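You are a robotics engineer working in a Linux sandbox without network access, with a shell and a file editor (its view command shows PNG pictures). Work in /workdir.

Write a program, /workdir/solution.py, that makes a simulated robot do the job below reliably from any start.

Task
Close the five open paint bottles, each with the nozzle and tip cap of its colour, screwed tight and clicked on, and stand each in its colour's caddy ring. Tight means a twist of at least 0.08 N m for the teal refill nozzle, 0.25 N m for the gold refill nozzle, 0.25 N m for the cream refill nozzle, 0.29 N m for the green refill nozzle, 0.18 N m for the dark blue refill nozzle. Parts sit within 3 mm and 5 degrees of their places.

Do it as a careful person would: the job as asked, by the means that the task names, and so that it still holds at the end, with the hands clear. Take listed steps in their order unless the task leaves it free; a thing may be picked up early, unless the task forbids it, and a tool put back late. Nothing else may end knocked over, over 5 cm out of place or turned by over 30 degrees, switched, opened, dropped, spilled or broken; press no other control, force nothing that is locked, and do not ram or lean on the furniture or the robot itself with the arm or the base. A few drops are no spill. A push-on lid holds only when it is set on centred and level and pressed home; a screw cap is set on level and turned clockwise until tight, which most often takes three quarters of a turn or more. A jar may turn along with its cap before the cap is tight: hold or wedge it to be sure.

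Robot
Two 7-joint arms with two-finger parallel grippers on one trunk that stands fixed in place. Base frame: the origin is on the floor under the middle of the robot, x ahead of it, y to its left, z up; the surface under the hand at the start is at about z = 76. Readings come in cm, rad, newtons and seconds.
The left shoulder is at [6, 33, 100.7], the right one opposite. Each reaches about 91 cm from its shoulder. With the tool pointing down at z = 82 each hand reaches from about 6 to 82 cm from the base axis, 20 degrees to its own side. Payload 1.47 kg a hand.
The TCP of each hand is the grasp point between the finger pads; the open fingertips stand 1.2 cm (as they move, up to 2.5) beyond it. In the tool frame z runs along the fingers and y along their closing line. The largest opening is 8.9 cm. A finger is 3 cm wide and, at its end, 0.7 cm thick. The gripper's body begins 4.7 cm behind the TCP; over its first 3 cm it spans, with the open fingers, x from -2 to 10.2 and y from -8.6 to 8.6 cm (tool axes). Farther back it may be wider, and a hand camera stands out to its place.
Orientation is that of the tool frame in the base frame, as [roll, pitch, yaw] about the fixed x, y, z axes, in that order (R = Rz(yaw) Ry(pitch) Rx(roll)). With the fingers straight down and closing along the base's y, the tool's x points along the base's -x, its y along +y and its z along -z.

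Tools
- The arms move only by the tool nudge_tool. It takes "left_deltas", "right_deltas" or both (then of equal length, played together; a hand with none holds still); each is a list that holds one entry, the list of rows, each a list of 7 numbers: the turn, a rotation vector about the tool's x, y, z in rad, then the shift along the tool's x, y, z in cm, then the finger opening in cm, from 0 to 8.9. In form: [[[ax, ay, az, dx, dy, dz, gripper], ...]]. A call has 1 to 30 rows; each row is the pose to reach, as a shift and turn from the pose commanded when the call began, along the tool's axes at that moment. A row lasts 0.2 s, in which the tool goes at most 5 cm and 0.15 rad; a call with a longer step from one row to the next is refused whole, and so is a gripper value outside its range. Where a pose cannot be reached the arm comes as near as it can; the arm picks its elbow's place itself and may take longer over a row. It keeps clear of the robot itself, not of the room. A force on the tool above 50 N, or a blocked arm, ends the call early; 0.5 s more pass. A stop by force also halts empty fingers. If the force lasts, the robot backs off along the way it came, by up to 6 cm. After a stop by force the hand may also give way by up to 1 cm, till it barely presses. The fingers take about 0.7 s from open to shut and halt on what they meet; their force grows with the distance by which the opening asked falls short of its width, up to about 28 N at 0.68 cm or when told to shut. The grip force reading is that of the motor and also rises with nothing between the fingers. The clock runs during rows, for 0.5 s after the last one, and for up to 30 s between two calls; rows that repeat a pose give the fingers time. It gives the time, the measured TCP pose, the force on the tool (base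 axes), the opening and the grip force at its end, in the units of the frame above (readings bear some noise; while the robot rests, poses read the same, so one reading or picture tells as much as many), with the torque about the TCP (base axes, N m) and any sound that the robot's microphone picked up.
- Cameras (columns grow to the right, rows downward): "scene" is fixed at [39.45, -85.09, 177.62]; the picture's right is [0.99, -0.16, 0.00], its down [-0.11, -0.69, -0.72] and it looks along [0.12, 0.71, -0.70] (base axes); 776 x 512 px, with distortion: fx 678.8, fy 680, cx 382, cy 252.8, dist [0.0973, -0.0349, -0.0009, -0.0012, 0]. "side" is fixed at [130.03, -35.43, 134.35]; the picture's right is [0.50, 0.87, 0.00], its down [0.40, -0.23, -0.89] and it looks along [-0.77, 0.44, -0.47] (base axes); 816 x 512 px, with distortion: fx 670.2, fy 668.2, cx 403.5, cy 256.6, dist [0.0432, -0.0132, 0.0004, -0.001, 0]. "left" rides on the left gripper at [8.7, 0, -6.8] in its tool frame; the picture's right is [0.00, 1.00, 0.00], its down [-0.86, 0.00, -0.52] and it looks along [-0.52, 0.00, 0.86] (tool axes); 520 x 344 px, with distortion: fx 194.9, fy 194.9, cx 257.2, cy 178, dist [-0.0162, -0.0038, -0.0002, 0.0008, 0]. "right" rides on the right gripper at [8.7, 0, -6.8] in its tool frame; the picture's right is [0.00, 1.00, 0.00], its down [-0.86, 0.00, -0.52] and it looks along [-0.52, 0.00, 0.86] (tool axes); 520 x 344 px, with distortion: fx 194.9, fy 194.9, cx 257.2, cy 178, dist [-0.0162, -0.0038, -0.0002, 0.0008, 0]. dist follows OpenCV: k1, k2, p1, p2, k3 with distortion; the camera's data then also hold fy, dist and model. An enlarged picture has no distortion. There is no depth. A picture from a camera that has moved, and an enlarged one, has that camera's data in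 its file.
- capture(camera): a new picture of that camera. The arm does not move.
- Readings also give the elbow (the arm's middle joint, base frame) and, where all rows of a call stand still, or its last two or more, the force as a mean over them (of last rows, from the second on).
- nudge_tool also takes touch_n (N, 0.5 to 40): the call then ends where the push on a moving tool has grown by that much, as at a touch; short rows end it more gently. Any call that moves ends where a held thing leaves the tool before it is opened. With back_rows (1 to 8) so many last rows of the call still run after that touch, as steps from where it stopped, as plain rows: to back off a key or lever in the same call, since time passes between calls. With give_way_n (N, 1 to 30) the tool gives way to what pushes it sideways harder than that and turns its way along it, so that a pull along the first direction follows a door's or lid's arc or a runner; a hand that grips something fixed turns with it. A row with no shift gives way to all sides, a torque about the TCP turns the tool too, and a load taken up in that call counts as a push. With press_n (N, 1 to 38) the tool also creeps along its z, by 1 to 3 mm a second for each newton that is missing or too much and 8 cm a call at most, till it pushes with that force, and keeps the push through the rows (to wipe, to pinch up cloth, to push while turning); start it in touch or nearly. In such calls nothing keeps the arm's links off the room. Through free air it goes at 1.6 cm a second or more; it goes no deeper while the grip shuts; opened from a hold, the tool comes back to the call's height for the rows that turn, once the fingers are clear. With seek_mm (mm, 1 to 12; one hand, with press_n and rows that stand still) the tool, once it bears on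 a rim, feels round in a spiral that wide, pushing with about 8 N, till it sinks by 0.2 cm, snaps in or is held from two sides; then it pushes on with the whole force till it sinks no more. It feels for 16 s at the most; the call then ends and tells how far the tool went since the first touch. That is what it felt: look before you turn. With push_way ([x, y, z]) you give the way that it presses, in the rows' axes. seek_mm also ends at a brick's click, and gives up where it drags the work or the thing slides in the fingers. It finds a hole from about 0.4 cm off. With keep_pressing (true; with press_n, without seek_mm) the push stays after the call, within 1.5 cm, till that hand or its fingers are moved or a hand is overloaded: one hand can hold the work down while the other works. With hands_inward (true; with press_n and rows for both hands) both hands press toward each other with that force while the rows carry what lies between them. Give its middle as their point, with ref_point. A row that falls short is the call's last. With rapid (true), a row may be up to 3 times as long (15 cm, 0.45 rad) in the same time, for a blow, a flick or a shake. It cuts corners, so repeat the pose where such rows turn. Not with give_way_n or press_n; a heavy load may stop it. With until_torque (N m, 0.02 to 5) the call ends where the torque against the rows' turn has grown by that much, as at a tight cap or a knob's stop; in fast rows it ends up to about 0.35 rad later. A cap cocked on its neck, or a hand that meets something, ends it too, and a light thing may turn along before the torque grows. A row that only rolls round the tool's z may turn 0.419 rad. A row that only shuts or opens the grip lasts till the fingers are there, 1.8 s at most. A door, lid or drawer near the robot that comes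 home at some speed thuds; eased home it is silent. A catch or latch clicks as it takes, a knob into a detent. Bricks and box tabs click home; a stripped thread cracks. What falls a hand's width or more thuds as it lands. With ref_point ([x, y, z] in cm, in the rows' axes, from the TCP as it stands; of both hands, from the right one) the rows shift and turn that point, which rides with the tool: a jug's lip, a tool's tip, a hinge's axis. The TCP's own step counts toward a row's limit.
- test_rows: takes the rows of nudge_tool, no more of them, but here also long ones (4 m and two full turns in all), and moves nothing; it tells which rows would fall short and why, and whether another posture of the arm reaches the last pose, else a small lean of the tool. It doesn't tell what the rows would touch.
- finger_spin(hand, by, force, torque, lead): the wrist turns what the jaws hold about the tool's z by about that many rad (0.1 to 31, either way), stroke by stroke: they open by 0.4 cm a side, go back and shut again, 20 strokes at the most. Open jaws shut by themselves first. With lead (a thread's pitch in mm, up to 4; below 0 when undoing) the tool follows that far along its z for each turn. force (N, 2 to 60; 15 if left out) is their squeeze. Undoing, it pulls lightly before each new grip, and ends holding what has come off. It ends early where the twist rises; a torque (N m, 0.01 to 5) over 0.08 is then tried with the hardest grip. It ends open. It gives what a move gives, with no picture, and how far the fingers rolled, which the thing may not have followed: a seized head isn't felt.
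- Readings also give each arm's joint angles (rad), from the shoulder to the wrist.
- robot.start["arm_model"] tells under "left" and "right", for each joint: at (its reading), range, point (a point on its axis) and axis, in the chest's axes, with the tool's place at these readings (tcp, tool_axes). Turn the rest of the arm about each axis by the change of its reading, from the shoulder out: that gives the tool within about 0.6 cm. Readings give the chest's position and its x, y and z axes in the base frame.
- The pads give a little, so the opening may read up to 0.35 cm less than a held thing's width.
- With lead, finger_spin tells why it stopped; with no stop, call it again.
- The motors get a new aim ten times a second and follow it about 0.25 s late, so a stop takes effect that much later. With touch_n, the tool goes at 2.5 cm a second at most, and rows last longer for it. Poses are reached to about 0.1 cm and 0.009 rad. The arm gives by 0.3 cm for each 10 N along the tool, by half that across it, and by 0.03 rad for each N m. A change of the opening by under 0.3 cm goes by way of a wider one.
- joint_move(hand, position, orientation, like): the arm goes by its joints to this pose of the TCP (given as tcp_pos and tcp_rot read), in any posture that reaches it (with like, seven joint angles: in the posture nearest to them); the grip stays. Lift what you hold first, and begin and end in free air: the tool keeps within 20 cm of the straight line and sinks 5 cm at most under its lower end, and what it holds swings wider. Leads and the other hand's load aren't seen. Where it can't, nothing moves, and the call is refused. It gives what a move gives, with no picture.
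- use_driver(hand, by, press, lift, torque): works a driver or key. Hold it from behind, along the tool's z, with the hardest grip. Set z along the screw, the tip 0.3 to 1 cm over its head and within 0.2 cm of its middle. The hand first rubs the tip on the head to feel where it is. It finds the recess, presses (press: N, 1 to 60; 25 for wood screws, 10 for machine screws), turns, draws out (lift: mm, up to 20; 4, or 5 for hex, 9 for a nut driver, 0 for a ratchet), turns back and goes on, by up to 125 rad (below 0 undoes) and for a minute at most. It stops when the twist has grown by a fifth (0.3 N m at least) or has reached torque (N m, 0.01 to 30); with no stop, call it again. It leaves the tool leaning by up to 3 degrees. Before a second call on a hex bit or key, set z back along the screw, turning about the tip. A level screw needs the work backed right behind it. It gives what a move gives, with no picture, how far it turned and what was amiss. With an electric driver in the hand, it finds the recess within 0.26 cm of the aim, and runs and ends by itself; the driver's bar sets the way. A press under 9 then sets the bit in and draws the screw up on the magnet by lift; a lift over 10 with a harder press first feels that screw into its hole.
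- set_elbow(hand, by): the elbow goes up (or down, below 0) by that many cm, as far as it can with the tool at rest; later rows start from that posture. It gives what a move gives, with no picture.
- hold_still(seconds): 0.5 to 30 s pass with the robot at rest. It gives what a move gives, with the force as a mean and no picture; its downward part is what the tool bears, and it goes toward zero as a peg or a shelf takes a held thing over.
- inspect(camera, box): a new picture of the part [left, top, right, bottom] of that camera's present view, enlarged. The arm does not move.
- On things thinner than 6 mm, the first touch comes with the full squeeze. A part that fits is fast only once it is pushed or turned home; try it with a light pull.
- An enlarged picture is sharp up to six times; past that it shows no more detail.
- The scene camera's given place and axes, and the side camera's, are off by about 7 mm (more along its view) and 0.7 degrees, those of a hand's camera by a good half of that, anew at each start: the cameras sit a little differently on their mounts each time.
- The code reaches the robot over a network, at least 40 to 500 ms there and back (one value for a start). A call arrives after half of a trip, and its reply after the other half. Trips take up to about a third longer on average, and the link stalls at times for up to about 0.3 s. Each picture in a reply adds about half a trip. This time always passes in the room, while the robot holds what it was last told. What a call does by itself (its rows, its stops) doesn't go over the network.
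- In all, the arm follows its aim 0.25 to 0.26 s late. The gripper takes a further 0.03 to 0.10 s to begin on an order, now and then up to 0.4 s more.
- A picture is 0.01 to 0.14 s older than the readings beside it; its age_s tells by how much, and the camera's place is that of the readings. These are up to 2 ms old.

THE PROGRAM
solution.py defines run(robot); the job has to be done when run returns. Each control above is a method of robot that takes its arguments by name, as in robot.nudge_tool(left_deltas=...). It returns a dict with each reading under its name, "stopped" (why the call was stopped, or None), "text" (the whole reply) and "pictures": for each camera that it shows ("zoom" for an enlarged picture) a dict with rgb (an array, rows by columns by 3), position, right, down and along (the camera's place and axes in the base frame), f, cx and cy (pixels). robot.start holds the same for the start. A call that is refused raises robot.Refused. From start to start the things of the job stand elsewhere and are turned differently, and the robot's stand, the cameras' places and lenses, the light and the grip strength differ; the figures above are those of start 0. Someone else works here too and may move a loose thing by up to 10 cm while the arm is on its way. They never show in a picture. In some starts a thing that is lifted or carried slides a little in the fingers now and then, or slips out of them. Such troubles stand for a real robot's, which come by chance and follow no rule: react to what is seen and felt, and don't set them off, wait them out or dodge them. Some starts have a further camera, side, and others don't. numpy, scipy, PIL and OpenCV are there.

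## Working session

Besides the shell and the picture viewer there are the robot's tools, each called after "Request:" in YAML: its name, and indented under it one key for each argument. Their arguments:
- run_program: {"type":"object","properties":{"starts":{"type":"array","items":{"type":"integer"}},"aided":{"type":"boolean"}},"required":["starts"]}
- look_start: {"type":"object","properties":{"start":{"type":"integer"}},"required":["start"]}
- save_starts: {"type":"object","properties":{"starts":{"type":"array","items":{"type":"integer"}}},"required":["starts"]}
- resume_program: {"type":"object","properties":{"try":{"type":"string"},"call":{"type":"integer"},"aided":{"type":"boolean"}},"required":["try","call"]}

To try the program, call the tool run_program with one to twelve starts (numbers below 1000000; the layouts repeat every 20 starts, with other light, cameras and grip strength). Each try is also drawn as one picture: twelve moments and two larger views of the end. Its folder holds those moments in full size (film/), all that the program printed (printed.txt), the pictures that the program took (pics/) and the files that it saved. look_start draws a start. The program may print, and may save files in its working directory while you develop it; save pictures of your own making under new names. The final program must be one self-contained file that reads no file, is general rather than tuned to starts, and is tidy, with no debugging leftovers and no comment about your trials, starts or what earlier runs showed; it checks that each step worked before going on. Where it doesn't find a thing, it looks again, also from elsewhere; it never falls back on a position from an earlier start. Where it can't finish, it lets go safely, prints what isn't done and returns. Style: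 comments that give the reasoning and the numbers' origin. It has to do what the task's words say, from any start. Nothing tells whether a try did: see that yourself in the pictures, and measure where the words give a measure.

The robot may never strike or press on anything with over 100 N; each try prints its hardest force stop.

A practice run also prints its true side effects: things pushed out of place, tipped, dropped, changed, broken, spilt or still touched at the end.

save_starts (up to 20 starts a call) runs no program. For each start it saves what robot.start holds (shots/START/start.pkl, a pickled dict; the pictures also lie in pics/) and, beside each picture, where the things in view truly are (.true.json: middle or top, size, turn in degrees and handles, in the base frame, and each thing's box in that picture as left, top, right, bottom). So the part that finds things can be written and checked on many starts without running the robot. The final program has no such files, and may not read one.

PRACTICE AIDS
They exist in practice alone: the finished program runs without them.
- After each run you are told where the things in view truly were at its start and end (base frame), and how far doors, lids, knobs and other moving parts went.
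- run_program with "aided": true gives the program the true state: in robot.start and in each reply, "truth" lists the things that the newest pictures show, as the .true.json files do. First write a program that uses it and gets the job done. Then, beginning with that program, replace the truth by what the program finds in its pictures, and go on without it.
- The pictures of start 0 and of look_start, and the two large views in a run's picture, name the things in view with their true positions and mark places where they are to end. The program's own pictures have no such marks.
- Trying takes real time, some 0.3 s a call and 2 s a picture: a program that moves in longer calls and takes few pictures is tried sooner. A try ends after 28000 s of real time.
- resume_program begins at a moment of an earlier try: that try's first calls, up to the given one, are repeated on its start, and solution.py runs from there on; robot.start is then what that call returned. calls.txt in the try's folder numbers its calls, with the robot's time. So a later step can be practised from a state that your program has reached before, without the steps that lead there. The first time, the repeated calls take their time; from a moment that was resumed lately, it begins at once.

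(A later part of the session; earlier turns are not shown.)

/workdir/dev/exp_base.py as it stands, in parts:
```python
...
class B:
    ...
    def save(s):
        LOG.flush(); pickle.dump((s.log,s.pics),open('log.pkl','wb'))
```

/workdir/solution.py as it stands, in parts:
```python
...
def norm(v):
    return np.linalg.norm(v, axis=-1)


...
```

View /tmp/a.png

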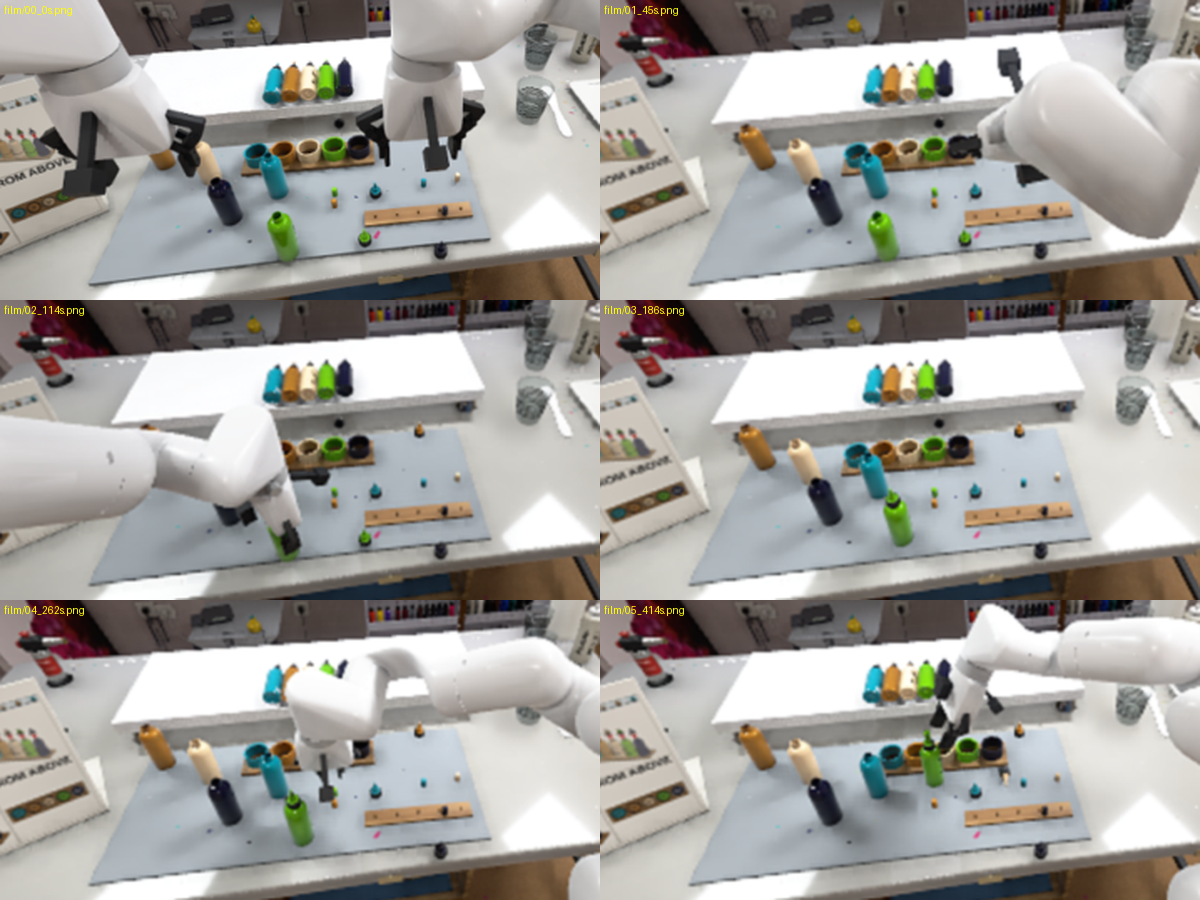

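Request:
run_program:
  starts: [712,713,714,715,716,717,718,719,725,729,730,735]

```text
start 712: the program ran to its end; ended at 1722 s after 742 calls; force stops 0; side effects: none; picture: runs/024_start712/film.png
truly, at the start (base frame, cm): bottle caddy middle [64.1, -5.2, 79.0], turned -91.0 degrees; teal refill bottle middle [56.0, 25.6, 82.9], turned -81.0 degrees; gold refill bottle middle [65.3, 30.9, 82.9], turned -82.0 degrees; cream refill bottle middle [69.3, 23.7, 82.9], turned -30.0 degrees; green refill bottle middle [48.3, 29.3, 82.9], turned 147.0 degrees; dark blue refill bottle middle [55.7, -7.5, 82.9], turned -94.0 degrees; teal refill nozzle middle [34.3, -34.1, 78.1], turned 73.0 degrees; teal tip cap middle [49.3, -3.1, 77.9], turned 118.0 degrees; gold refill nozzle middle [65.3, -33.3, 78.9], turned -167.0 degrees; gold tip cap middle [43.9, 6.3, 77.9], turned 74.0 degrees; cream refill nozzle middle [76.8, -11.2, 76.9], turned -84.0 degrees; cream tip cap middle [55.5, -38.3, 77.9], turned 61.0 degrees; green refill nozzle middle [49.2, -39.1, 78.9], turned -77.0 degrees; green tip cap middle [56.5, 1.2, 77.9], turned 92.0 degrees; dark blue refill nozzle middle [50.8, -16.6, 78.9], turned -134.0 degrees; dark blue tip cap middle [38.4, -29.0, 77.9], turned -144.0 degrees
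truly, at the end (base frame, cm): bottle caddy middle [64.1, -5.2, 79.0], turned -91.0 degrees; teal refill bottle middle [64.4, 6.8, 84.1], turned -144.0 degrees; gold refill bottle middle [64.3, 0.9, 84.1], turned -125.0 degrees; cream refill bottle middle [64.1, -5.2, 84.1], turned -68.0 degrees; green refill bottle middle [63.9, -11.3, 84.1], turned -78.0 degrees; dark blue refill bottle middle [63.8, -17.2, 84.1], turned -101.0 degrees; teal refill nozzle middle [64.4, 6.8, 91.2], turned -35.0 degrees; teal tip cap middle [64.4, 6.8, 92.8], turned 70.0 degrees; gold refill nozzle middle [64.3, 0.9, 91.2], turned -39.0 degrees; gold tip cap middle [64.3, 0.9, 92.8], turned 73.0 degrees; cream refill nozzle middle [64.1, -5.2, 91.2], turned 87.0 degrees; cream tip cap middle [64.1, -5.2, 92.8], turned 144.0 degrees; green refill nozzle middle [63.9, -11.3, 91.2], turned -9.0 degrees; green tip cap middle [63.9, -11.3, 92.8], turned -88.0 degrees; dark blue refill nozzle middle [63.8, -17.2, 91.2], turned 39.0 degrees; dark blue tip cap middle [63.8, -17.2, 92.8], turned -136.0 degrees
All five bottles are closed and in their rings.

start 713: the program ran to its end; ended at 2552 s after 1157 calls; force stops 0; side effects: none; picture: runs/024_start713/film.png
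truly, at the start (base frame, cm): bottle caddy middle [63.0, 5.0, 79.0], turned -90.0 degrees; teal refill bottle middle [37.8, 18.1, 82.9], turned -91.0 degrees; gold refill bottle middle [60.0, 38.9, 82.9], turned -46.0 degrees; cream refill bottle middle [67.9, 31.6, 82.9], turned 162.0 degrees; green refill bottle middle [49.5, 10.7, 82.9], turned -23.0 degrees; dark blue refill bottle middle [49.2, 51.2, 78.2], turned -178.0 degrees; teal refill nozzle middle [56.9, -20.8, 78.9], turned 56.0 degrees; teal tip cap middle [45.2, -27.8, 78.7], turned -156.0 degrees; gold refill nozzle middle [65.6, -13.6, 78.9], turned -78.0 degrees; gold tip cap middle [47.8, -1.1, 77.9], turned 10.0 degrees; cream refill nozzle middle [65.9, -30.2, 78.9], turned 10.0 degrees; cream tip cap middle [35.4, -19.5, 77.1], turned -116.0 degrees; green refill nozzle middle [53.7, -1.5, 78.9], turned -107.0 degrees; green tip cap middle [35.0, 8.1, 77.1], turned 65.0 degrees; dark blue refill nozzle middle [55.4, -38.1, 76.9], turned -21.0 degrees; dark blue tip cap middle [55.7, 3.5, 77.9], turned 47.0 degrees
truly, at the end (base frame, cm): bottle caddy middle [63.0, 5.0, 79.0], turned -90.0 degrees; teal refill bottle middle [63.0, 16.9, 84.1], turned -91.0 degrees; gold refill bottle middle [63.0, 11.0, 84.1], turned -81.0 degrees; cream refill bottle middle [63.0, 5.0, 84.1], turned 151.0 degrees; green refill bottle middle [62.9, -1.1, 84.1], turned -38.0 degrees; dark blue refill bottle middle [63.1, -7.1, 84.1], turned 100.0 degrees; teal refill nozzle middle [63.0, 16.9, 91.2], turned -143.0 degrees; teal tip cap middle [63.0, 16.9, 92.8], turned 59.0 degrees; gold refill nozzle middle [63.0, 11.0, 91.2], turned 171.0 degrees; gold tip cap middle [63.0, 11.0, 92.8], turned 62.0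 degrees; cream refill nozzle middle [63.0, 5.0, 91.2], turned -63.0 degrees; cream tip cap middle [63.0, 5.0, 92.8], turned -80.0 degrees; green refill nozzle middle [62.9, -1.1, 91.2], turned 63.0 degrees; green tip cap middle [62.9, -1.1, 92.8], turned 66.0 degrees; dark blue refill nozzle middle [63.1, -7.1, 91.2], turned 29.0 degrees; dark blue tip cap middle [63.1, -7.1, 92.8], turned -17.0 degrees
teal: the teal cap slipped in the fingers.
teal: the teal cap slipped in the fingers.
gold: the fingers did not close on the gold nozzle.
teal: the teal cap is the other way round.
dark blue: there is no way to carry the dark blue bottle on.
All five bottles are closed and in their rings.

start 714: the program ran to its end; ended at 1949 s after 907 calls; force stops 0; side effects: none; picture: runs/024_start714/film.png
truly, at the start (base frame, cm): bottle caddy middle [73.8, -1.4, 79.0], turned 89.0 degrees; teal refill bottle middle [49.5, 47.8, 78.2], turned -175.0 degrees; gold refill bottle middle [69.7, 29.5, 82.9], turned -36.0 degrees; cream refill bottle middle [68.7, 44.2, 78.2], turned 166.0 degrees; green refill bottle middle [42.9, 9.9, 82.9], turned -34.0 degrees; dark blue refill bottle middle [48.6, 19.8, 82.9], turned 159.0 degrees; teal refill nozzle middle [62.7, -22.3, 78.9], turned -9.0 degrees; teal tip cap middle [56.2, -16.1, 77.9], turned 21.0 degrees; gold refill nozzle middle [67.0, -43.6, 76.9], turned 51.0 degrees; gold tip cap middle [49.7, 12.1, 77.9], turned -128.0 degrees; cream refill nozzle middle [69.1, -32.5, 78.9], turned -44.0 degrees; cream tip cap middle [43.4, -32.1, 77.9], turned -135.0 degrees; green refill nozzle middle [62.4, 9.9, 78.9], turned -2.0 degrees; green tip cap middle [50.7, -9.9, 77.9], turned 149.0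 degrees; dark blue refill nozzle middle [45.5, -6.0, 78.9], turned -170.0 degrees; dark blue tip cap middle [54.3, -12.8, 77.9], turned -11.0 degrees
truly, at the end (base frame, cm): bottle caddy middle [73.8, -1.4, 79.0], turned 89.0 degrees; teal refill bottle middle [73.8, -13.4, 84.1], turned -32.0 degrees; gold refill bottle middle [73.8, -7.5, 84.1], turned -73.0 degrees; cream refill bottle middle [73.7, -1.3, 84.1], turned -111.0 degrees; green refill bottle middle [73.9, 4.6, 84.1], turned -77.0 degrees; dark blue refill bottle middle [73.9, 10.6, 84.1], turned -127.0 degrees; teal refill nozzle middle [73.8, -13.4, 91.2], turned -108.0 degrees; teal tip cap middle [73.8, -13.4, 92.8], turned 88.0 degrees; gold refill nozzle middle [73.8, -7.5, 91.2], turned -67.0 degrees; gold tip cap middle [73.8, -7.5, 92.8], turned 121.0 degrees; cream refill nozzle middle [73.7, -1.3, 91.2], turned -154.0 degrees; cream tip cap middle [73.7, -1.3, 92.8], turned 101.0 degrees; green refill nozzle middle [73.9, 4.6, 91.2], turned 142.0 degrees; green tip cap middle [73.9, 4.6, 92.8], turned 123.0 degrees; dark blue refill nozzle middle [73.9, 10.6, 91.2], turned 136.0 degrees; dark blue tip cap middle [73.9, 10.6, 92.8], turned 156.0 degrees
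gold: the gold nozzle does not sit level.
All five bottles are closed and in their rings.

start 715: the program ran to its end; ended at 1599 s after 781 calls; force stops 0; side effects: none; picture: runs/024_start715/film.png
truly, at the start (base frame, cm): bottle caddy middle [68.0, 0.0, 79.0], turned -90.0 degrees; teal refill bottle middle [50.0, 9.4, 82.9], turned -43.0 degrees; gold refill bottle middle [76.9, 26.3, 82.6], turned 178.0 degrees; cream refill bottle middle [64.7, 31.0, 82.9], turned -164.0 degrees; green refill bottle middle [59.1, 14.0, 82.9], turned -167.0 degrees; dark blue refill bottle middle [51.1, 46.4, 78.2], turned -180.0 degrees; teal refill nozzle middle [58.1, -34.0, 78.9], turned -118.0 degrees; teal tip cap middle [58.4, -39.1, 77.1], turned 89.0 degrees; gold refill nozzle middle [74.9, -27.5, 78.9], turned -4.0 degrees; gold tip cap middle [44.3, 13.4, 77.9], turned -101.0 degrees; cream refill nozzle middle [66.9, -20.4, 78.9], turned 25.0 degrees; cream tip cap middle [55.2, -2.8, 77.9], turned -90.0 degrees; green refill nozzle middle [63.4, -33.5, 78.9], turned 119.0 degrees; green tip cap middle [52.4, -3.4, 77.9], turned 57.0 degrees; dark blue refill nozzle middle [56.4, -25.8, 78.9], turned 94.0 degrees; dark blue tip cap middle [59.6, -9.9, 77.9], turned 163.0 degrees
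truly, at the end (base frame, cm): bottle caddy middle [68.0, 0.0, 79.0], turned -90.0 degrees; teal refill bottle middle [68.1, 12.0, 84.1], turned -69.0 degrees; gold refill bottle middle [68.0, 6.0, 84.1], turned -22.0 degrees; cream refill bottle middle [68.0, -0.1, 84.1], turned 98.0 degrees; green refill bottle middle [68.0, -6.0, 84.1], turned 159.0 degrees; dark blue refill bottle middle [68.0, -11.9, 84.1], turned -15.0 degrees; teal refill nozzle middle [68.1, 12.0, 91.2], turned 83.0 degrees; teal tip cap middle [68.1, 12.0, 92.8], turned -176.0 degrees; gold refill nozzle middle [68.0, 6.0, 91.2], turned -49.0 degrees; gold tip cap middle [68.0, 6.0, 92.8], turned -12.0 degrees; cream refill nozzle middle [68.0, -0.1, 91.2], turned -172.0 degrees; cream tip cap middle [68.0, -0.1, 92.8], turned -157.0 degrees; green refill nozzle middle [68.0, -6.0, 91.2], turned -102.0 degrees; green tip cap middle [68.0, -6.0, 92.8], turned 6.0 degrees; dark blue refill nozzle middle [68.0, -11.9, 91.2], turned -150.0 degrees; dark blue tip cap middle [68.0, -11.9, 92.8], turned 151.0 degrees
cream: there is no way to carry the cream bottle on.
All five bottles are closed and in their rings.

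start 716: the program ran to its end; ended at 1648 s after 905 calls; force stops 0; side effects: none; picture: runs/024_start716/film.png
truly, at the start (base frame, cm): bottle caddy middle [58.0, 10.0, 79.0], turned -90.0 degrees; teal refill bottle middle [32.1, 21.5, 82.9], turned 4.0 degrees; gold refill bottle middle [60.9, 32.5, 82.9], turned 133.0 degrees; cream refill bottle middle [66.9, 41.2, 82.6], turned -116.0 degrees; green refill bottle middle [39.4, 22.6, 82.9], turned -65.0 degrees; dark blue refill bottle middle [32.2, 37.2, 82.9], turned -14.0 degrees; teal refill nozzle middle [35.6, -35.3, 78.1], turned -42.0 degrees; teal tip cap middle [36.0, 8.2, 77.9], turned -70.0 degrees; gold refill nozzle middle [53.1, -21.1, 78.9], turned 4.0 degrees; gold tip cap middle [44.6, 23.9, 77.9], turned -81.0 degrees; cream refill nozzle middle [56.7, -27.1, 78.9], turned -169.0 degrees; cream tip cap middle [33.0, -0.2, 77.9], turned 83.0 degrees; green refill nozzle middle [51.5, -34.2, 78.1], turned -34.0 degrees; green tip cap middle [30.8, -25.4, 77.1], turned 16.0 degrees; dark blue refill nozzle middle [47.6, -6.1, 78.9], turned -65.0 degrees; dark blue tip cap middle [52.4, -14.3, 77.9], turned -152.0 degrees
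truly, at the end (base frame, cm): bottle caddy middle [58.0, 10.0, 79.0], turned -90.0 degrees; teal refill bottle middle [57.9, 21.9, 84.1], turned 0.0 degrees; gold refill bottle middle [58.0, 16.0, 84.1], turned 123.0 degrees; cream refill bottle middle [58.1, 10.0, 84.1], turned -12.0 degrees; green refill bottle middle [58.0, 3.9, 84.1], turned -15.0 degrees; dark blue refill bottle middle [58.0, -2.0, 84.1], turned -4.0 degrees; teal refill nozzle middle [57.9, 21.9, 91.2], turned -56.0 degrees; teal tip cap middle [57.9, 21.9, 92.8], turned -39.0 degrees; gold refill nozzle middle [58.0, 16.0, 91.2], turned -145.0 degrees; gold tip cap middle [58.0, 16.0, 92.8], turned -87.0 degrees; cream refill nozzle middle [58.1, 10.0, 91.2], turned -135.0 degrees; cream tip cap middle [58.1, 10.0, 92.8], turned -176.0 degrees; green refill nozzle middle [58.0, 3.9, 91.2], turned 113.0 degrees; green tip cap middle [58.0, 3.9, 92.8], turned -9.0 degrees; dark blue refill nozzle middle [58.0, -2.0, 91.2], turned 116.0 degrees; dark blue tip cap middle [58.0, -2.0, 92.8], turned -127.0 degrees
cream: the cream bottle is not where it should be.
All five bottles are closed and in their rings.

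start 717: the program ran to its end; ended at 1686 s after 763 calls; force stops 0; side effects: none; picture: runs/024_start717/film.png
truly, at the start (base frame, cm): bottle caddy middle [62.6, 4.1, 79.0], turned -91.0 degrees; teal refill bottle middle [54.4, 17.8, 82.9], turned -165.0 degrees; gold refill bottle middle [63.8, 41.8, 82.9], turned 100.0 degrees; cream refill bottle middle [58.1, 26.2, 82.9], turned -60.0 degrees; green refill bottle middle [46.7, 11.1, 82.9], turned -11.0 degrees; dark blue refill bottle middle [44.4, 2.1, 82.9], turned 5.0 degrees; teal refill nozzle middle [45.7, -4.4, 78.9], turned -32.0 degrees; teal tip cap middle [54.4, -25.2, 77.9], turned 108.0 degrees; gold refill nozzle middle [67.3, -15.9, 78.9], turned -17.0 degrees; gold tip cap middle [36.5, -14.4, 77.9], turned 28.0 degrees; cream refill nozzle middle [70.7, -27.0, 78.4], turned 77.0 degrees; cream tip cap middle [46.8, -22.1, 77.9], turned -176.0 degrees; green refill nozzle middle [56.0, -20.0, 78.9], turned 69.0 degrees; green tip cap middle [40.5, -3.1, 77.9], turned -163.0 degrees; dark blue refill nozzle middle [56.0, -33.6, 78.9], turned -179.0 degrees; dark blue tip cap middle [50.1, -6.7, 77.9], turned 19.0 degrees
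truly, at the end (base frame, cm): bottle caddy middle [62.6, 4.1, 79.0], turned -91.0 degrees; teal refill bottle middle [62.8, 16.2, 84.1], turned -177.0 degrees; gold refill bottle middle [62.8, 10.1, 84.1], turned 54.0 degrees; cream refill bottle middle [62.6, 4.1, 84.1], turned -44.0 degrees; green refill bottle middle [62.5, -1.9, 84.1], turned -3.0 degrees; dark blue refill bottle middle [62.2, -7.9, 84.1], turned -42.0 degrees; teal refill nozzle middle [62.8, 16.2, 91.2], turned -178.0 degrees; teal tip cap middle [62.8, 16.2, 92.8], turned -144.0 degrees; gold refill nozzle middle [62.8, 10.1, 91.2], turned -151.0 degrees; gold tip cap middle [62.8, 10.1, 92.8], turned 42.0 degrees; cream refill nozzle middle [62.6, 4.1, 91.2], turned -36.0 degrees; cream tip cap middle [62.6, 4.1, 92.8], turned -68.0 degrees; green refill nozzle middle [62.5, -1.9, 91.2], turned -88.0 degrees; green tip cap middle [62.5, -1.9, 92.8], turned -124.0 degrees; dark blue refill nozzle middle [62.2, -7.9, 91.2], turned -15.0 degrees; dark blue tip cap middle [62.2, -7.9, 92.8], turned -27.0 degrees
All five bottles are closed and in their rings.

start 718: the program ran to its end; ended at 1549 s after 792 calls; force stops 0; side effects: none; picture: runs/024_start718/film.png
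truly, at the start (base frame, cm): bottle caddy middle [63.8, 10.4, 79.0], turned -89.0 degrees; teal refill bottle middle [45.3, 47.6, 82.9], turned -43.0 degrees; gold refill bottle middle [64.0, 57.1, 78.2], turned -179.0 degrees; cream refill bottle middle [62.6, 41.1, 82.9], turned -129.0 degrees; green refill bottle middle [53.8, 37.6, 82.9], turned 168.0 degrees; dark blue refill bottle middle [43.5, 14.2, 82.9], turned -59.0 degrees; teal refill nozzle middle [53.4, -9.2, 78.9], turned 33.0 degrees; teal tip cap middle [40.5, 5.4, 77.9], turned -13.0 degrees; gold refill nozzle middle [57.7, -24.5, 78.9], turned 14.0 degrees; gold tip cap middle [49.6, 11.6, 77.9], turned 12.0 degrees; cream refill nozzle middle [69.7, -12.2, 78.9], turned -167.0 degrees; cream tip cap middle [57.0, -14.2, 77.9], turned -21.0 degrees; green refill nozzle middle [46.1, 8.3, 78.9], turned 106.0 degrees; green tip cap middle [47.4, 24.1, 77.9], turned -87.0 degrees; dark blue refill nozzle middle [55.2, 2.6, 78.9], turned 102.0 degrees; dark blue tip cap middle [40.8, -23.6, 77.9], turned -172.0 degrees
truly, at the end (base frame, cm): bottle caddy middle [63.8, 10.4, 79.0], turned -89.0 degrees; teal refill bottle middle [63.6, 22.3, 84.1], turned -76.0 degrees; gold refill bottle middle [63.7, 16.3, 84.1], turned -83.0 degrees; cream refill bottle middle [63.8, 10.4, 84.1], turned -156.0 degrees; green refill bottle middle [63.9, 4.4, 84.1], turned -167.0 degrees; dark blue refill bottle middle [64.1, -1.5, 84.1], turned -78.0 degrees; teal refill nozzle middle [63.6, 22.3, 91.2], turned -85.0 degrees; teal tip cap middle [63.6, 22.3, 92.8], turned 28.0 degrees; gold refill nozzle middle [63.7, 16.3, 91.2], turned -169.0 degrees; gold tip cap middle [63.7, 16.3, 92.8], turned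 -26.0 degrees; cream refill nozzle middle [63.8, 10.4, 91.2], turned 46.0 degrees; cream tip cap middle [63.8, 10.4, 92.8], turned 10.0 degrees; green refill nozzle middle [63.9, 4.4, 91.2], turned 3.0 degrees; green tip cap middle [63.9, 4.4, 92.8], turned -73.0 degrees; dark blue refill nozzle middle [64.1, -1.5, 91.2], turned -52.0 degrees; dark blue tip cap middle [64.1, -1.5, 92.8], turned 111.0 degrees
All five bottles are closed and in their rings.

start 719: the program ran to its end; ended at 1652 s after 887 calls; force stops 0; side effects: none; picture: runs/024_start719/film.png
truly, at the start (base frame, cm): bottle caddy middle [67.2, 17.3, 79.0], turned 90.0 degrees; teal refill bottle middle [55.9, 9.0, 82.9], turned -96.0 degrees; gold refill bottle middle [72.1, 52.4, 82.9], turned 154.0 degrees; cream refill bottle middle [73.9, 38.2, 82.9], turned -150.0 degrees; green refill bottle middle [46.5, 37.7, 82.9], turned 0.0 degrees; dark blue refill bottle middle [53.9, 53.8, 82.9], turned 82.0 degrees; teal refill nozzle middle [58.3, 14.1, 78.9], turned 170.0 degrees; teal tip cap middle [54.9, -18.0, 77.9], turned -45.0 degrees; gold refill nozzle middle [75.8, -13.7, 78.9], turned -80.0 degrees; gold tip cap middle [46.1, -2.0, 77.9], turned 50.0 degrees; cream refill nozzle middle [74.5, -5.0, 78.9], turned 129.0 degrees; cream tip cap middle [49.7, -26.0, 77.1], turned 2.0 degrees; green refill nozzle middle [40.3, 6.6, 78.1], turned -53.0 degrees; green tip cap middle [57.5, -7.0, 77.9], turned 142.0 degrees; dark blue refill nozzle middle [60.8, -15.6, 78.9], turned 9.0 degrees; dark blue tip cap middle [49.7, 14.6, 77.9], turned 150.0 degrees
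truly, at the end (base frame, cm): bottle caddy middle [67.2, 17.3, 79.0], turned 90.0 degrees; teal refill bottle middle [67.2, 5.3, 84.1], turned -163.0 degrees; gold refill bottle middle [67.1, 11.3, 84.1], turned -106.0 degrees; cream refill bottle middle [67.2, 17.3, 84.1], turned 145.0 degrees; green refill bottle middle [67.2, 23.3, 84.1], turned 34.0 degrees; dark blue refill bottle middle [67.2, 29.3, 84.1], turned 84.0 degrees; teal refill nozzle middle [67.2, 5.3, 91.2], turned -71.0 degrees; teal tip cap middle [67.2, 5.3, 92.8], turned -36.0 degrees; gold refill nozzle middle [67.1, 11.3, 91.2], turned -116.0 degrees; gold tip cap middle [67.1, 11.3, 92.8], turned 152.0 degrees; cream refill nozzle middle [67.2, 17.3, 91.2], turned -39.0 degrees; cream tip cap middle [67.2, 17.3, 92.8], turned 57.0 degrees; green refill nozzle middle [67.2, 23.3, 91.2], turned -150.0 degrees; green tip cap middle [67.2, 23.3, 92.8], turned -79.0 degrees; dark blue refill nozzle middle [67.2, 29.3, 91.2], turned -50.0 degrees; dark blue tip cap middle [67.2, 29.3, 92.8], turned -148.0 degrees
teal: the fingers did not close on the teal nozzle.
All five bottles are closed and in their rings.

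start 725: the program ran to its end; ended at 1835 s after 807 calls; force stops 0; side effects: none; picture: runs/024_start725/film.png
truly, at the start (base frame, cm): bottle caddy middle [62.2, 6.1, 79.0], turned -90.0 degrees; teal refill bottle middle [46.8, 12.0, 82.9], turned -95.0 degrees; gold refill bottle middle [68.1, 39.8, 82.9], turned -80.0 degrees; cream refill bottle middle [66.1, 31.4, 82.9], turned -122.0 degrees; green refill bottle middle [55.8, 41.4, 82.9], turned 103.0 degrees; dark blue refill bottle middle [37.7, 5.8, 82.9], turned 56.0 degrees; teal refill nozzle middle [48.1, -12.0, 78.9], turned -161.0 degrees; teal tip cap middle [41.1, -1.8, 77.9], turned 44.0 degrees; gold refill nozzle middle [66.2, -30.9, 78.9], turned 108.0 degrees; gold tip cap middle [54.8, -24.8, 77.9], turned -157.0 degrees; cream refill nozzle middle [61.5, -13.8, 78.9], turned 26.0 degrees; cream tip cap middle [44.5, -18.3, 78.7], turned -8.0 degrees; green refill nozzle middle [55.8, -1.1, 78.9], turned -7.0 degrees; green tip cap middle [45.0, 0.7, 77.9], turned 118.0 degrees; dark blue refill nozzle middle [51.5, -39.5, 78.1], turned -73.0 degrees; dark blue tip cap middle [39.8, 13.4, 77.9], turned -155.0 degrees
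truly, at the end (base frame, cm): bottle caddy middle [62.2, 6.1, 79.0], turned -90.0 degrees; teal refill bottle middle [62.2, 18.1, 84.1], turned -53.0 degrees; gold refill bottle middle [62.1, 12.0, 84.1], turned -129.0 degrees; cream refill bottle middle [62.2, 6.1, 84.1], turned 177.0 degrees; green refill bottle middle [62.2, 0.1, 84.1], turned 34.0 degrees; dark blue refill bottle middle [62.2, -5.8, 84.1], turned 80.0 degrees; teal refill nozzle middle [62.2, 18.1, 91.2], turned 60.0 degrees; teal tip cap middle [62.2, 18.1, 92.8], turned 100.0 degrees; gold refill nozzle middle [62.1, 12.0, 91.2], turned -66.0 degrees; gold tip cap middle [62.1, 12.0, 92.8], turned -158.0 degrees; cream refill nozzle middle [62.2, 6.1, 91.2], turned -110.0 degrees; cream tip cap middle [62.2, 6.1, 92.8], turned -67.0 degrees; green refill nozzle middle [62.2, 0.1, 91.2], turned 149.0 degrees; green tip cap middle [62.2, 0.1, 92.8], turned 108.0 degrees; dark blue refill nozzle middle [62.2, -5.8, 91.2], turned 148.0 degrees; dark blue tip cap middle [62.2, -5.8, 92.8], turned -162.0 degrees
All five bottles are closed and in their rings.

start 729: the program ran to its end; ended at 1960 s after 875 calls; force stops 0; side effects: none; picture: runs/024_start729/film.png
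truly, at the start (base frame, cm): bottle caddy middle [73.0, 5.0, 79.0], turned -90.0 degrees; teal refill bottle middle [51.8, 21.2, 82.9], turned 45.0 degrees; gold refill bottle middle [67.6, 40.3, 82.9], turned -140.0 degrees; cream refill bottle middle [75.5, 25.6, 82.9], turned 40.0 degrees; green refill bottle middle [57.2, 42.4, 82.9], turned 88.0 degrees; dark blue refill bottle middle [61.9, 5.5, 82.9], turned 53.0 degrees; teal refill nozzle middle [44.9, -4.6, 78.1], turned -29.0 degrees; teal tip cap middle [56.8, -6.3, 77.9], turned 76.0 degrees; gold refill nozzle middle [76.0, -14.6, 78.9], turned -162.0 degrees; gold tip cap middle [45.8, 5.6, 77.1], turned -104.0 degrees; cream refill nozzle middle [73.4, -19.7, 78.9], turned 127.0 degrees; cream tip cap middle [51.1, -13.4, 77.9], turned -21.0 degrees; green refill nozzle middle [62.9, -26.0, 78.9], turned 91.0 degrees; green tip cap middle [68.5, -26.6, 77.9], turned 85.0 degrees; dark blue refill nozzle middle [61.5, -17.4, 78.9], turned -5.0 degrees; dark blue tip cap middle [51.5, -35.6, 77.1], turned -41.0 degrees
truly, at the end (base frame, cm): bottle caddy middle [73.0, 5.0, 79.0], turned -90.0 degrees; teal refill bottle middle [73.1, 17.0, 84.1], turned -6.0 degrees; gold refill bottle middle [73.0, 11.0, 84.1], turned -132.0 degrees; cream refill bottle middle [73.0, 5.0, 84.1], turned 54.0 degrees; green refill bottle middle [73.0, -1.1, 84.1], turned 40.0 degrees; dark blue refill bottle middle [73.0, -7.0, 84.1], turned 41.0 degrees; teal refill nozzle middle [73.1, 17.0, 91.2], turned 144.0 degrees; teal tip cap middle [73.1, 17.0, 92.8], turned 51.0 degrees; gold refill nozzle middle [73.0, 11.0, 91.2], turned 127.0 degrees; gold tip cap middle [73.0, 11.0, 92.8], turned -15.0 degrees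; cream refill nozzle middle [73.0, 5.0, 91.2], turned 103.0 degrees; cream tip cap middle [73.0, 5.0, 92.8], turned -38.0 degrees; green refill nozzle middle [73.0, -1.1, 91.2], turned -155.0 degrees; green tip cap middle [73.0, -1.1, 92.8], turned 98.0 degrees; dark blue refill nozzle middle [73.0, -7.0, 91.2], turned 109.0 degrees; dark blue tip cap middle [73.0, -7.0, 92.8], turned 67.0 degrees
cream: the cream cap slipped in the fingers.
cream: the cream cap is the other way round.
All five bottles are closed and in their rings.

start 730: the program ran to its end; ended at 1531 s after 773 calls; force stops 0; side effects: none; picture: runs/024_start730/film.png
truly, at the start (base frame, cm): bottle caddy middle [67.8, -9.3, 79.0], turned -85.0 degrees; teal refill bottle middle [58.1, 32.1, 82.9], turned -174.0 degrees; gold refill bottle middle [71.7, 22.7, 82.9], turned 26.0 degrees; cream refill bottle middle [70.7, 31.0, 82.9], turned 53.0 degrees; green refill bottle middle [46.2, 4.5, 82.9], turned 35.0 degrees; dark blue refill bottle middle [43.7, 25.9, 82.9], turned -141.0 degrees; teal refill nozzle middle [53.0, -8.5, 78.9], turned -172.0 degrees; teal tip cap middle [41.6, -32.0, 77.9], turned -19.0 degrees; gold refill nozzle middle [68.1, -43.2, 78.9], turned -7.0 degrees; gold tip cap middle [59.2, -39.5, 77.9], turned -2.0 degrees; cream refill nozzle middle [71.2, -37.4, 78.9], turned 9.0 degrees; cream tip cap middle [43.8, -29.5, 77.9], turned -173.0 degrees; green refill nozzle middle [57.4, -17.2, 78.9], turned -127.0 degrees; green tip cap middle [48.1, -14.6, 77.9], turned -47.0 degrees; dark blue refill nozzle middle [48.4, -4.0, 78.9], turned 118.0 degrees; dark blue tip cap middle [59.3, -44.7, 76.6], turned 179.0 degrees
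truly, at the end (base frame, cm): bottle caddy middle [67.8, -9.3, 79.0], turned -85.0 degrees; teal refill bottle middle [66.7, 2.7, 84.1], turned 104.0 degrees; gold refill bottle middle [67.3, -3.2, 84.1], turned 23.0 degrees; cream refill bottle middle [67.8, -9.2, 84.1], turned -8.0 degrees; green refill bottle middle [68.3, -15.2, 84.1], turned 14.0 degrees; dark blue refill bottle middle [68.9, -21.1, 84.1], turned 164.0 degrees; teal refill nozzle middle [66.7, 2.7, 91.2], turned -66.0 degrees; teal tip cap middle [66.7, 2.7, 92.8], turned 95.0 degrees; gold refill nozzle middle [67.3, -3.2, 91.2], turned -108.0 degrees; gold tip cap middle [67.3, -3.2, 92.8], turned 100.0 degrees; cream refill nozzle middle [67.8, -9.2, 91.2], turned -165.0 degrees; cream tip cap middle [67.8, -9.2, 92.8], turned -173.0 degrees; green refill nozzle middle [68.3, -15.2, 91.2], turned 55.0 degrees; green tip cap middle [68.3, -15.2, 92.8], turned -53.0 degrees; dark blue refill nozzle middle [68.9, -21.1, 91.2], turned -96.0 degrees; dark blue tip cap middle [68.9, -21.1, 92.8], turned -13.0 degrees
dark blue: the dark blue cap is the other way round.
All five bottles are closed and in their rings.

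start 735: the program ran to its end; ended at 1837 s after 1000 calls; force stops 0; side effects: none; picture: runs/024_start735/film.png
truly, at the start (base frame, cm): bottle caddy middle [68.0, 0.0, 79.0], turned -90.0 degrees; teal refill bottle middle [50.0, 9.4, 82.9], turned -43.0 degrees; gold refill bottle middle [76.8, 26.3, 82.6], turned 178.0 degrees; cream refill bottle middle [64.7, 31.0, 82.9], turned -164.0 degrees; green refill bottle middle [59.1, 14.0, 82.9], turned -167.0 degrees; dark blue refill bottle middle [51.1, 46.4, 78.2], turned -180.0 degrees; teal refill nozzle middle [58.1, -34.0, 78.9], turned -118.0 degrees; teal tip cap middle [58.4, -39.1, 77.1], turned 89.0 degrees; gold refill nozzle middle [74.9, -27.5, 78.9], turned -4.0 degrees; gold tip cap middle [44.3, 13.4, 77.9], turned -101.0 degrees; cream refill nozzle middle [66.9, -20.4, 78.9], turned 25.0 degrees; cream tip cap middle [55.2, -2.8, 77.9], turned -90.0 degrees; green refill nozzle middle [63.4, -33.5, 78.9], turned 119.0 degrees; green tip cap middle [52.4, -3.4, 77.9], turned 57.0 degrees; dark blue refill nozzle middle [56.4, -25.8, 78.9], turned 94.0 degrees; dark blue tip cap middle [59.6, -9.9, 77.9], turned 163.0 degrees
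truly, at the end (base frame, cm): bottle caddy middle [68.0, 0.0, 79.0], turned -90.0 degrees; teal refill bottle middle [68.0, 11.9, 84.1], turned -49.0 degrees; gold refill bottle middle [67.9, 6.1, 84.1], turned -79.0 degrees; cream refill bottle middle [68.0, -0.1, 84.1], turned -81.0 degrees; green refill bottle middle [68.0, -6.1, 84.1], turned 139.0 degrees; dark blue refill bottle middle [68.0, -12.0, 84.1], turned -12.0 degrees; teal refill nozzle middle [68.0, 11.9, 91.2], turned 88.0 degrees; teal tip cap middle [68.0, 11.9, 92.8], turned 38.0 degrees; gold refill nozzle middle [67.9, 6.1, 91.2], turned -41.0 degrees; gold tip cap middle [67.9, 6.1, 92.8], turned -58.0 degrees; cream refill nozzle middle [68.0, -0.1, 91.2], turned -22.0 degrees; cream tip cap middle [68.0, -0.1, 92.8], turned -3.0 degrees; green refill nozzle middle [68.0, -6.1, 91.2], turned 137.0 degrees; green tip cap middle [68.0, -6.1, 92.8], turned 30.0 degrees; dark blue refill nozzle middle [68.0, -12.0, 91.2], turned -60.0 degrees; dark blue tip cap middle [68.0, -12.0, 92.8], turned -160.0 degrees
teal: the fingers did not close on the teal nozzle.
green: the green nozzle slipped in the fingers.
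All five bottles are closed and in their rings.
```

```bash
cd /workdir && cmp solution.py dev/final_v3.py && cmp solution.py runs/024_start713/solution.py && echo same && grep -n "slipped in the fingers\|did not close on\|does not sit level" -B12 -A6 solution.py | sed -n 1,150p
python - <<'E'
import numpy as np
D={712:((64.1,-5.2,-91),[(64.4,6.8),(64.3,.9),(64.1,-5.2),(63.9,-11.3),(63.8,-17.2)]),
713:((63,5,-90),[(63,16.9),(63,11),(63,5),(62.9,-1.1),(63.1,-7.1)]),
714:((73.8,-1.4,89),[(73.8,-13.4),(73.8,-7.5),(73.7,-1.3),(73.9,4.6),(73.9,10.6)]),
715:((68,0,-90),[(68.1,12),(68,6),(68,-.1),(68,-6),(68,-11.9)]),
716:((58,10,-90),[(57.9,21.9),(58,16),(58.1,10),(58,3.9),(58,-2)]),
717:((62.6,4.1,-91),[(62.8,16.2),(62.8,10.1),(62.6,4.1),(62.5,-1.9),(62.2,-7.9)]),
718:((63.8,10.4,-89),[(63.6,22.3),(63.7,16.3),(63.8,10.4),(63.9,4.4),(64.1,-1.5)]),
719:((67.2,17.3,90),[(67.2,5.3),(67.1,11.3),(67.2,17.3),(67.2,23.3),(67.2,29.3)]),
725:((62.2,6.1,-90),[(62.2,18.1),(62.1,12),(62.2,6.1),(62.2,.1),(62.2,-5.8)]),
729:((73,5,-90),[(73.1,17),(73,11),(73,5),(73,-1.1),(73,-7)]),
730:((67.8,-9.3,-85),[(66.7,2.7),(67.3,-3.2),(67.8,-9.2),(68.3,-15.2),(68.9,-21.1)]),
735:((68,0,-90),[(68,11.9),(67.9,6.1),(68,-.1),(68,-6.1),(68,-12)])}
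for s,((x,y,a),B) in D.items():
    u=np.array([np.cos(np.radians(a)),np.sin(np.radians(a))])
    print(s, round(max(np.linalg.norm(np.array(b)-np.array([x,y])-u*6*(i-2)) for i,b in enumerate(B)),2),end='; ')
E
```

```text
same
1263-        gap = self.gap(hand)
1264-        reply = self.call('joint_move', hand=hand, position=p.tolist(), like=q.tolist(), orientation=euler(R).tolist())
1265-        self.corrections[hand], self.commanded[hand] = (np.zeros(3), np.eye(3)), (p, R)
1266-        if reply['stopped'] or norm(self.pose(hand)[0] - p) > .5:
1267-            self.commanded[hand] = self.pose(hand)
1268-            self.check_grip(hand, gap)
1269-            raise Trouble(f'the {hand} arm did not arrive ({reply["stopped"]})')
1270-        self.check_grip(hand, gap)
1271-
1272-    def check_grip(self, hand, gap):
1273-        """The fingers close in when what they held has gone, or has slid to a thinner part."""
1274-        if self.load[hand] and self.gap(hand) < gap - .4:
1275:            raise Trouble(f'the {self.load[hand]} slipped in the fingers')
1276-
1277-
1278-# ---------------------------------------------------------------- looking
1279-
1280-# Where a hand stops to survey the table: x, y toward its own side, z (cm); yaw, lean and roll (degrees);
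1281-# whether it also takes a stereo triple. All lie well above the tallest things, and between them the two
--
2043-        self.close_in(hand, p, R, grasp.width, thing)
2044-        return grasp
2045-
2046-    def close_in(self, hand, p, R, width, thing):
2047-        """Feel the way to a grasp, and shut the fingers on a part of that width."""
2048-        body = self.body
2049-        if body.slide(hand, p, R, step=.6, touch_n=4) and norm(body.pose(hand)[0] - p) > .6:
2050-            raise Trouble(f'the fingers met something on their way to the {thing}')
2051-        body.fingers(hand, 0)
2052-        # The opening reads a part's width to about 0.15 cm; twice that off, it is something else.
2053-        if abs(body.gap(hand) - width) > .3:
2054-            self.world.ghosts.append((thing, thing.middle))
2055:            raise Trouble(f'the fingers did not close on the {thing}')
2056-
2057-    def take(self, grasps, thing):
2058-        """Pick a thing up and see how it lies in the fingers."""
2059-        body = self.body
2060-        grasp = self.clasp(grasps, thing)
2061-        hand = grasp.hand
--
2267-
2268-        def look_round(turn):
2269-            """Measure the nozzle from two sides, before and after a turn of the wrist."""
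2270-            views = [eyes.zoom(hand, nozzle.balls())]
2271-            turn()
2272-            views.append(eyes.zoom(hand, nozzle.balls()))
2273-            eyes.measure([nozzle], views)
2274-            if norm((nozzle.foot - bottle.foot)[:2]) < 1:
2275-                self.world.put(bottle, self.world.anchored(bottle.copy(np.r_[nozzle.foot[:2], bottle.foot[2]])))
2276-
2277-        look_round(lambda: self.wind_back(hand))
2278-        if not self.world.seated(nozzle):
2279:            raise Trouble(f'the {nozzle} does not sit level')
2280-        R = body.pose(hand)[1]
2281-        R, zero = swing(R[:, 2], -bottle.axis) @ R, body.read(hand, 'torque')[2]
2282-        self.close_in(hand, nozzle.at(.7) + (grip - .7) * bottle.axis, R, width, nozzle)
2283-        # From set on to tight takes about 9 rad; the wrist gives 5 a stroke. A light push keeps the
2284-        # nozzle on its thread, and a twist of 0.06 N m, twice the sensor's noise, marks the thread's end.
2285-        turned = 0
712 0.14; 713 0.14; 714 0.21; 715 0.1; 716 0.14; 717 0.19; 718 0.13; 719 0.1; 725 0.14; 729 0.1; 730 0.16; 735 0.14; 
```

View /workdir/runs/024_start713/film.png

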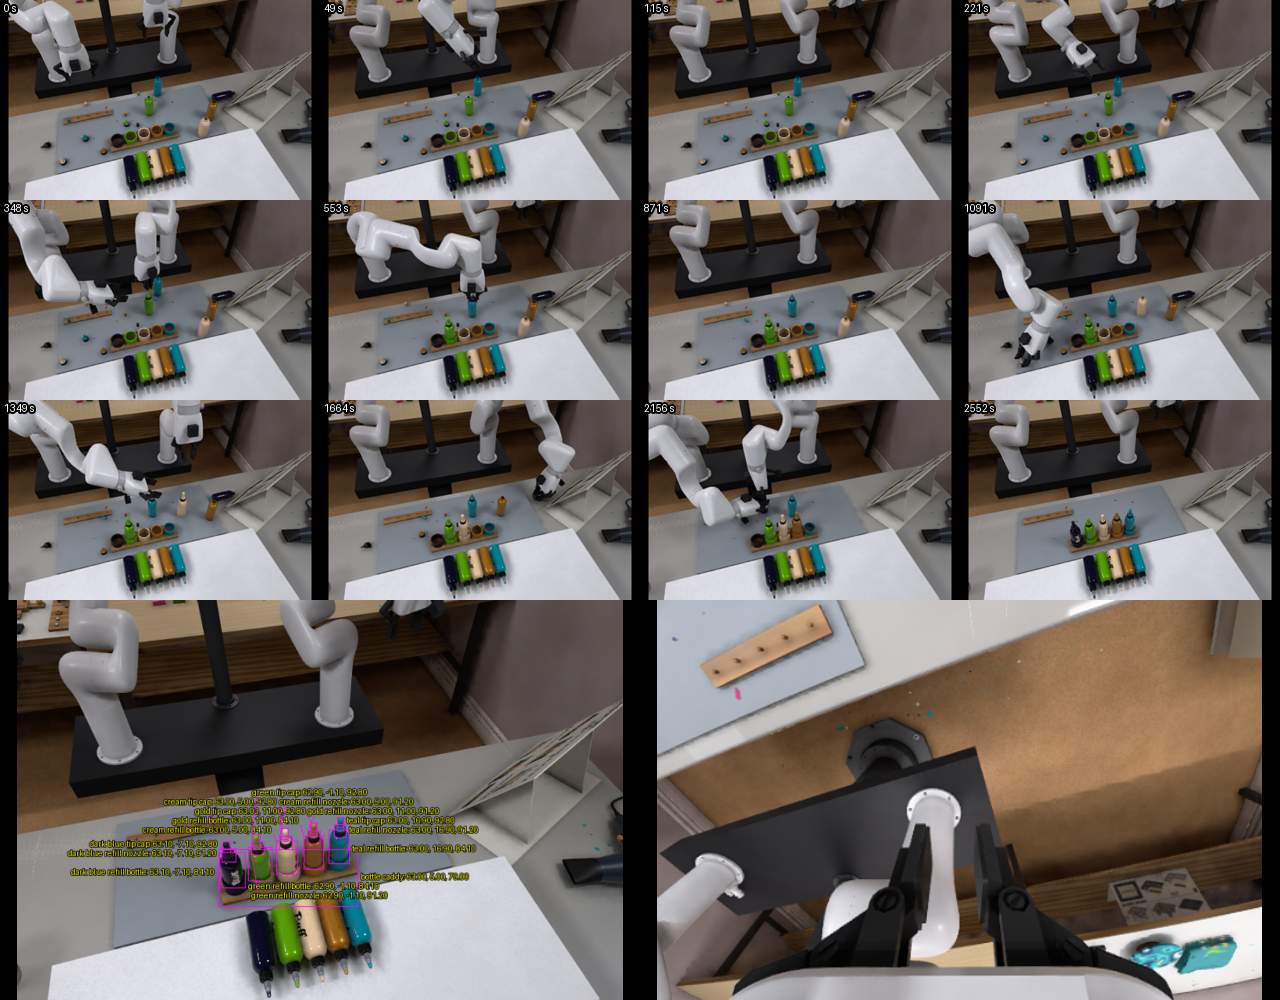

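```bash
cd /workdir/runs && python -c "
from PIL import Image, ImageDraw
import glob
for s,box,out in ((713,(.1,.45,.75,.85),'/tmp/a.png'),):
    fs=sorted(glob.glob(f'024_start{s}/film/*.png'))[4:10]
    ims=[Image.open(f) for f in fs]
    W,H=ims[0].size
    box=(int(W*box[0]),int(H*box[1]),int(W*box[2]),int(H*box[3]))
    w,h=box[2]-box[0],box[3]-box[1]
    k=700/w
    o=Image.new('RGB',(1400,int(h*k)*3))
    for i,(f,im) in enumerate(zip(fs,ims)):
        c=im.crop(box).resize((700,int(h*k)),Image.LANCZOS)
        ImageDraw.Draw(c).text((4,4),f,fill=(255,255,0))
        o.paste(c,((i%2)*700,(i//2)*int(h*k)))
    o.save(out)
"
```

```text
(no output)
```

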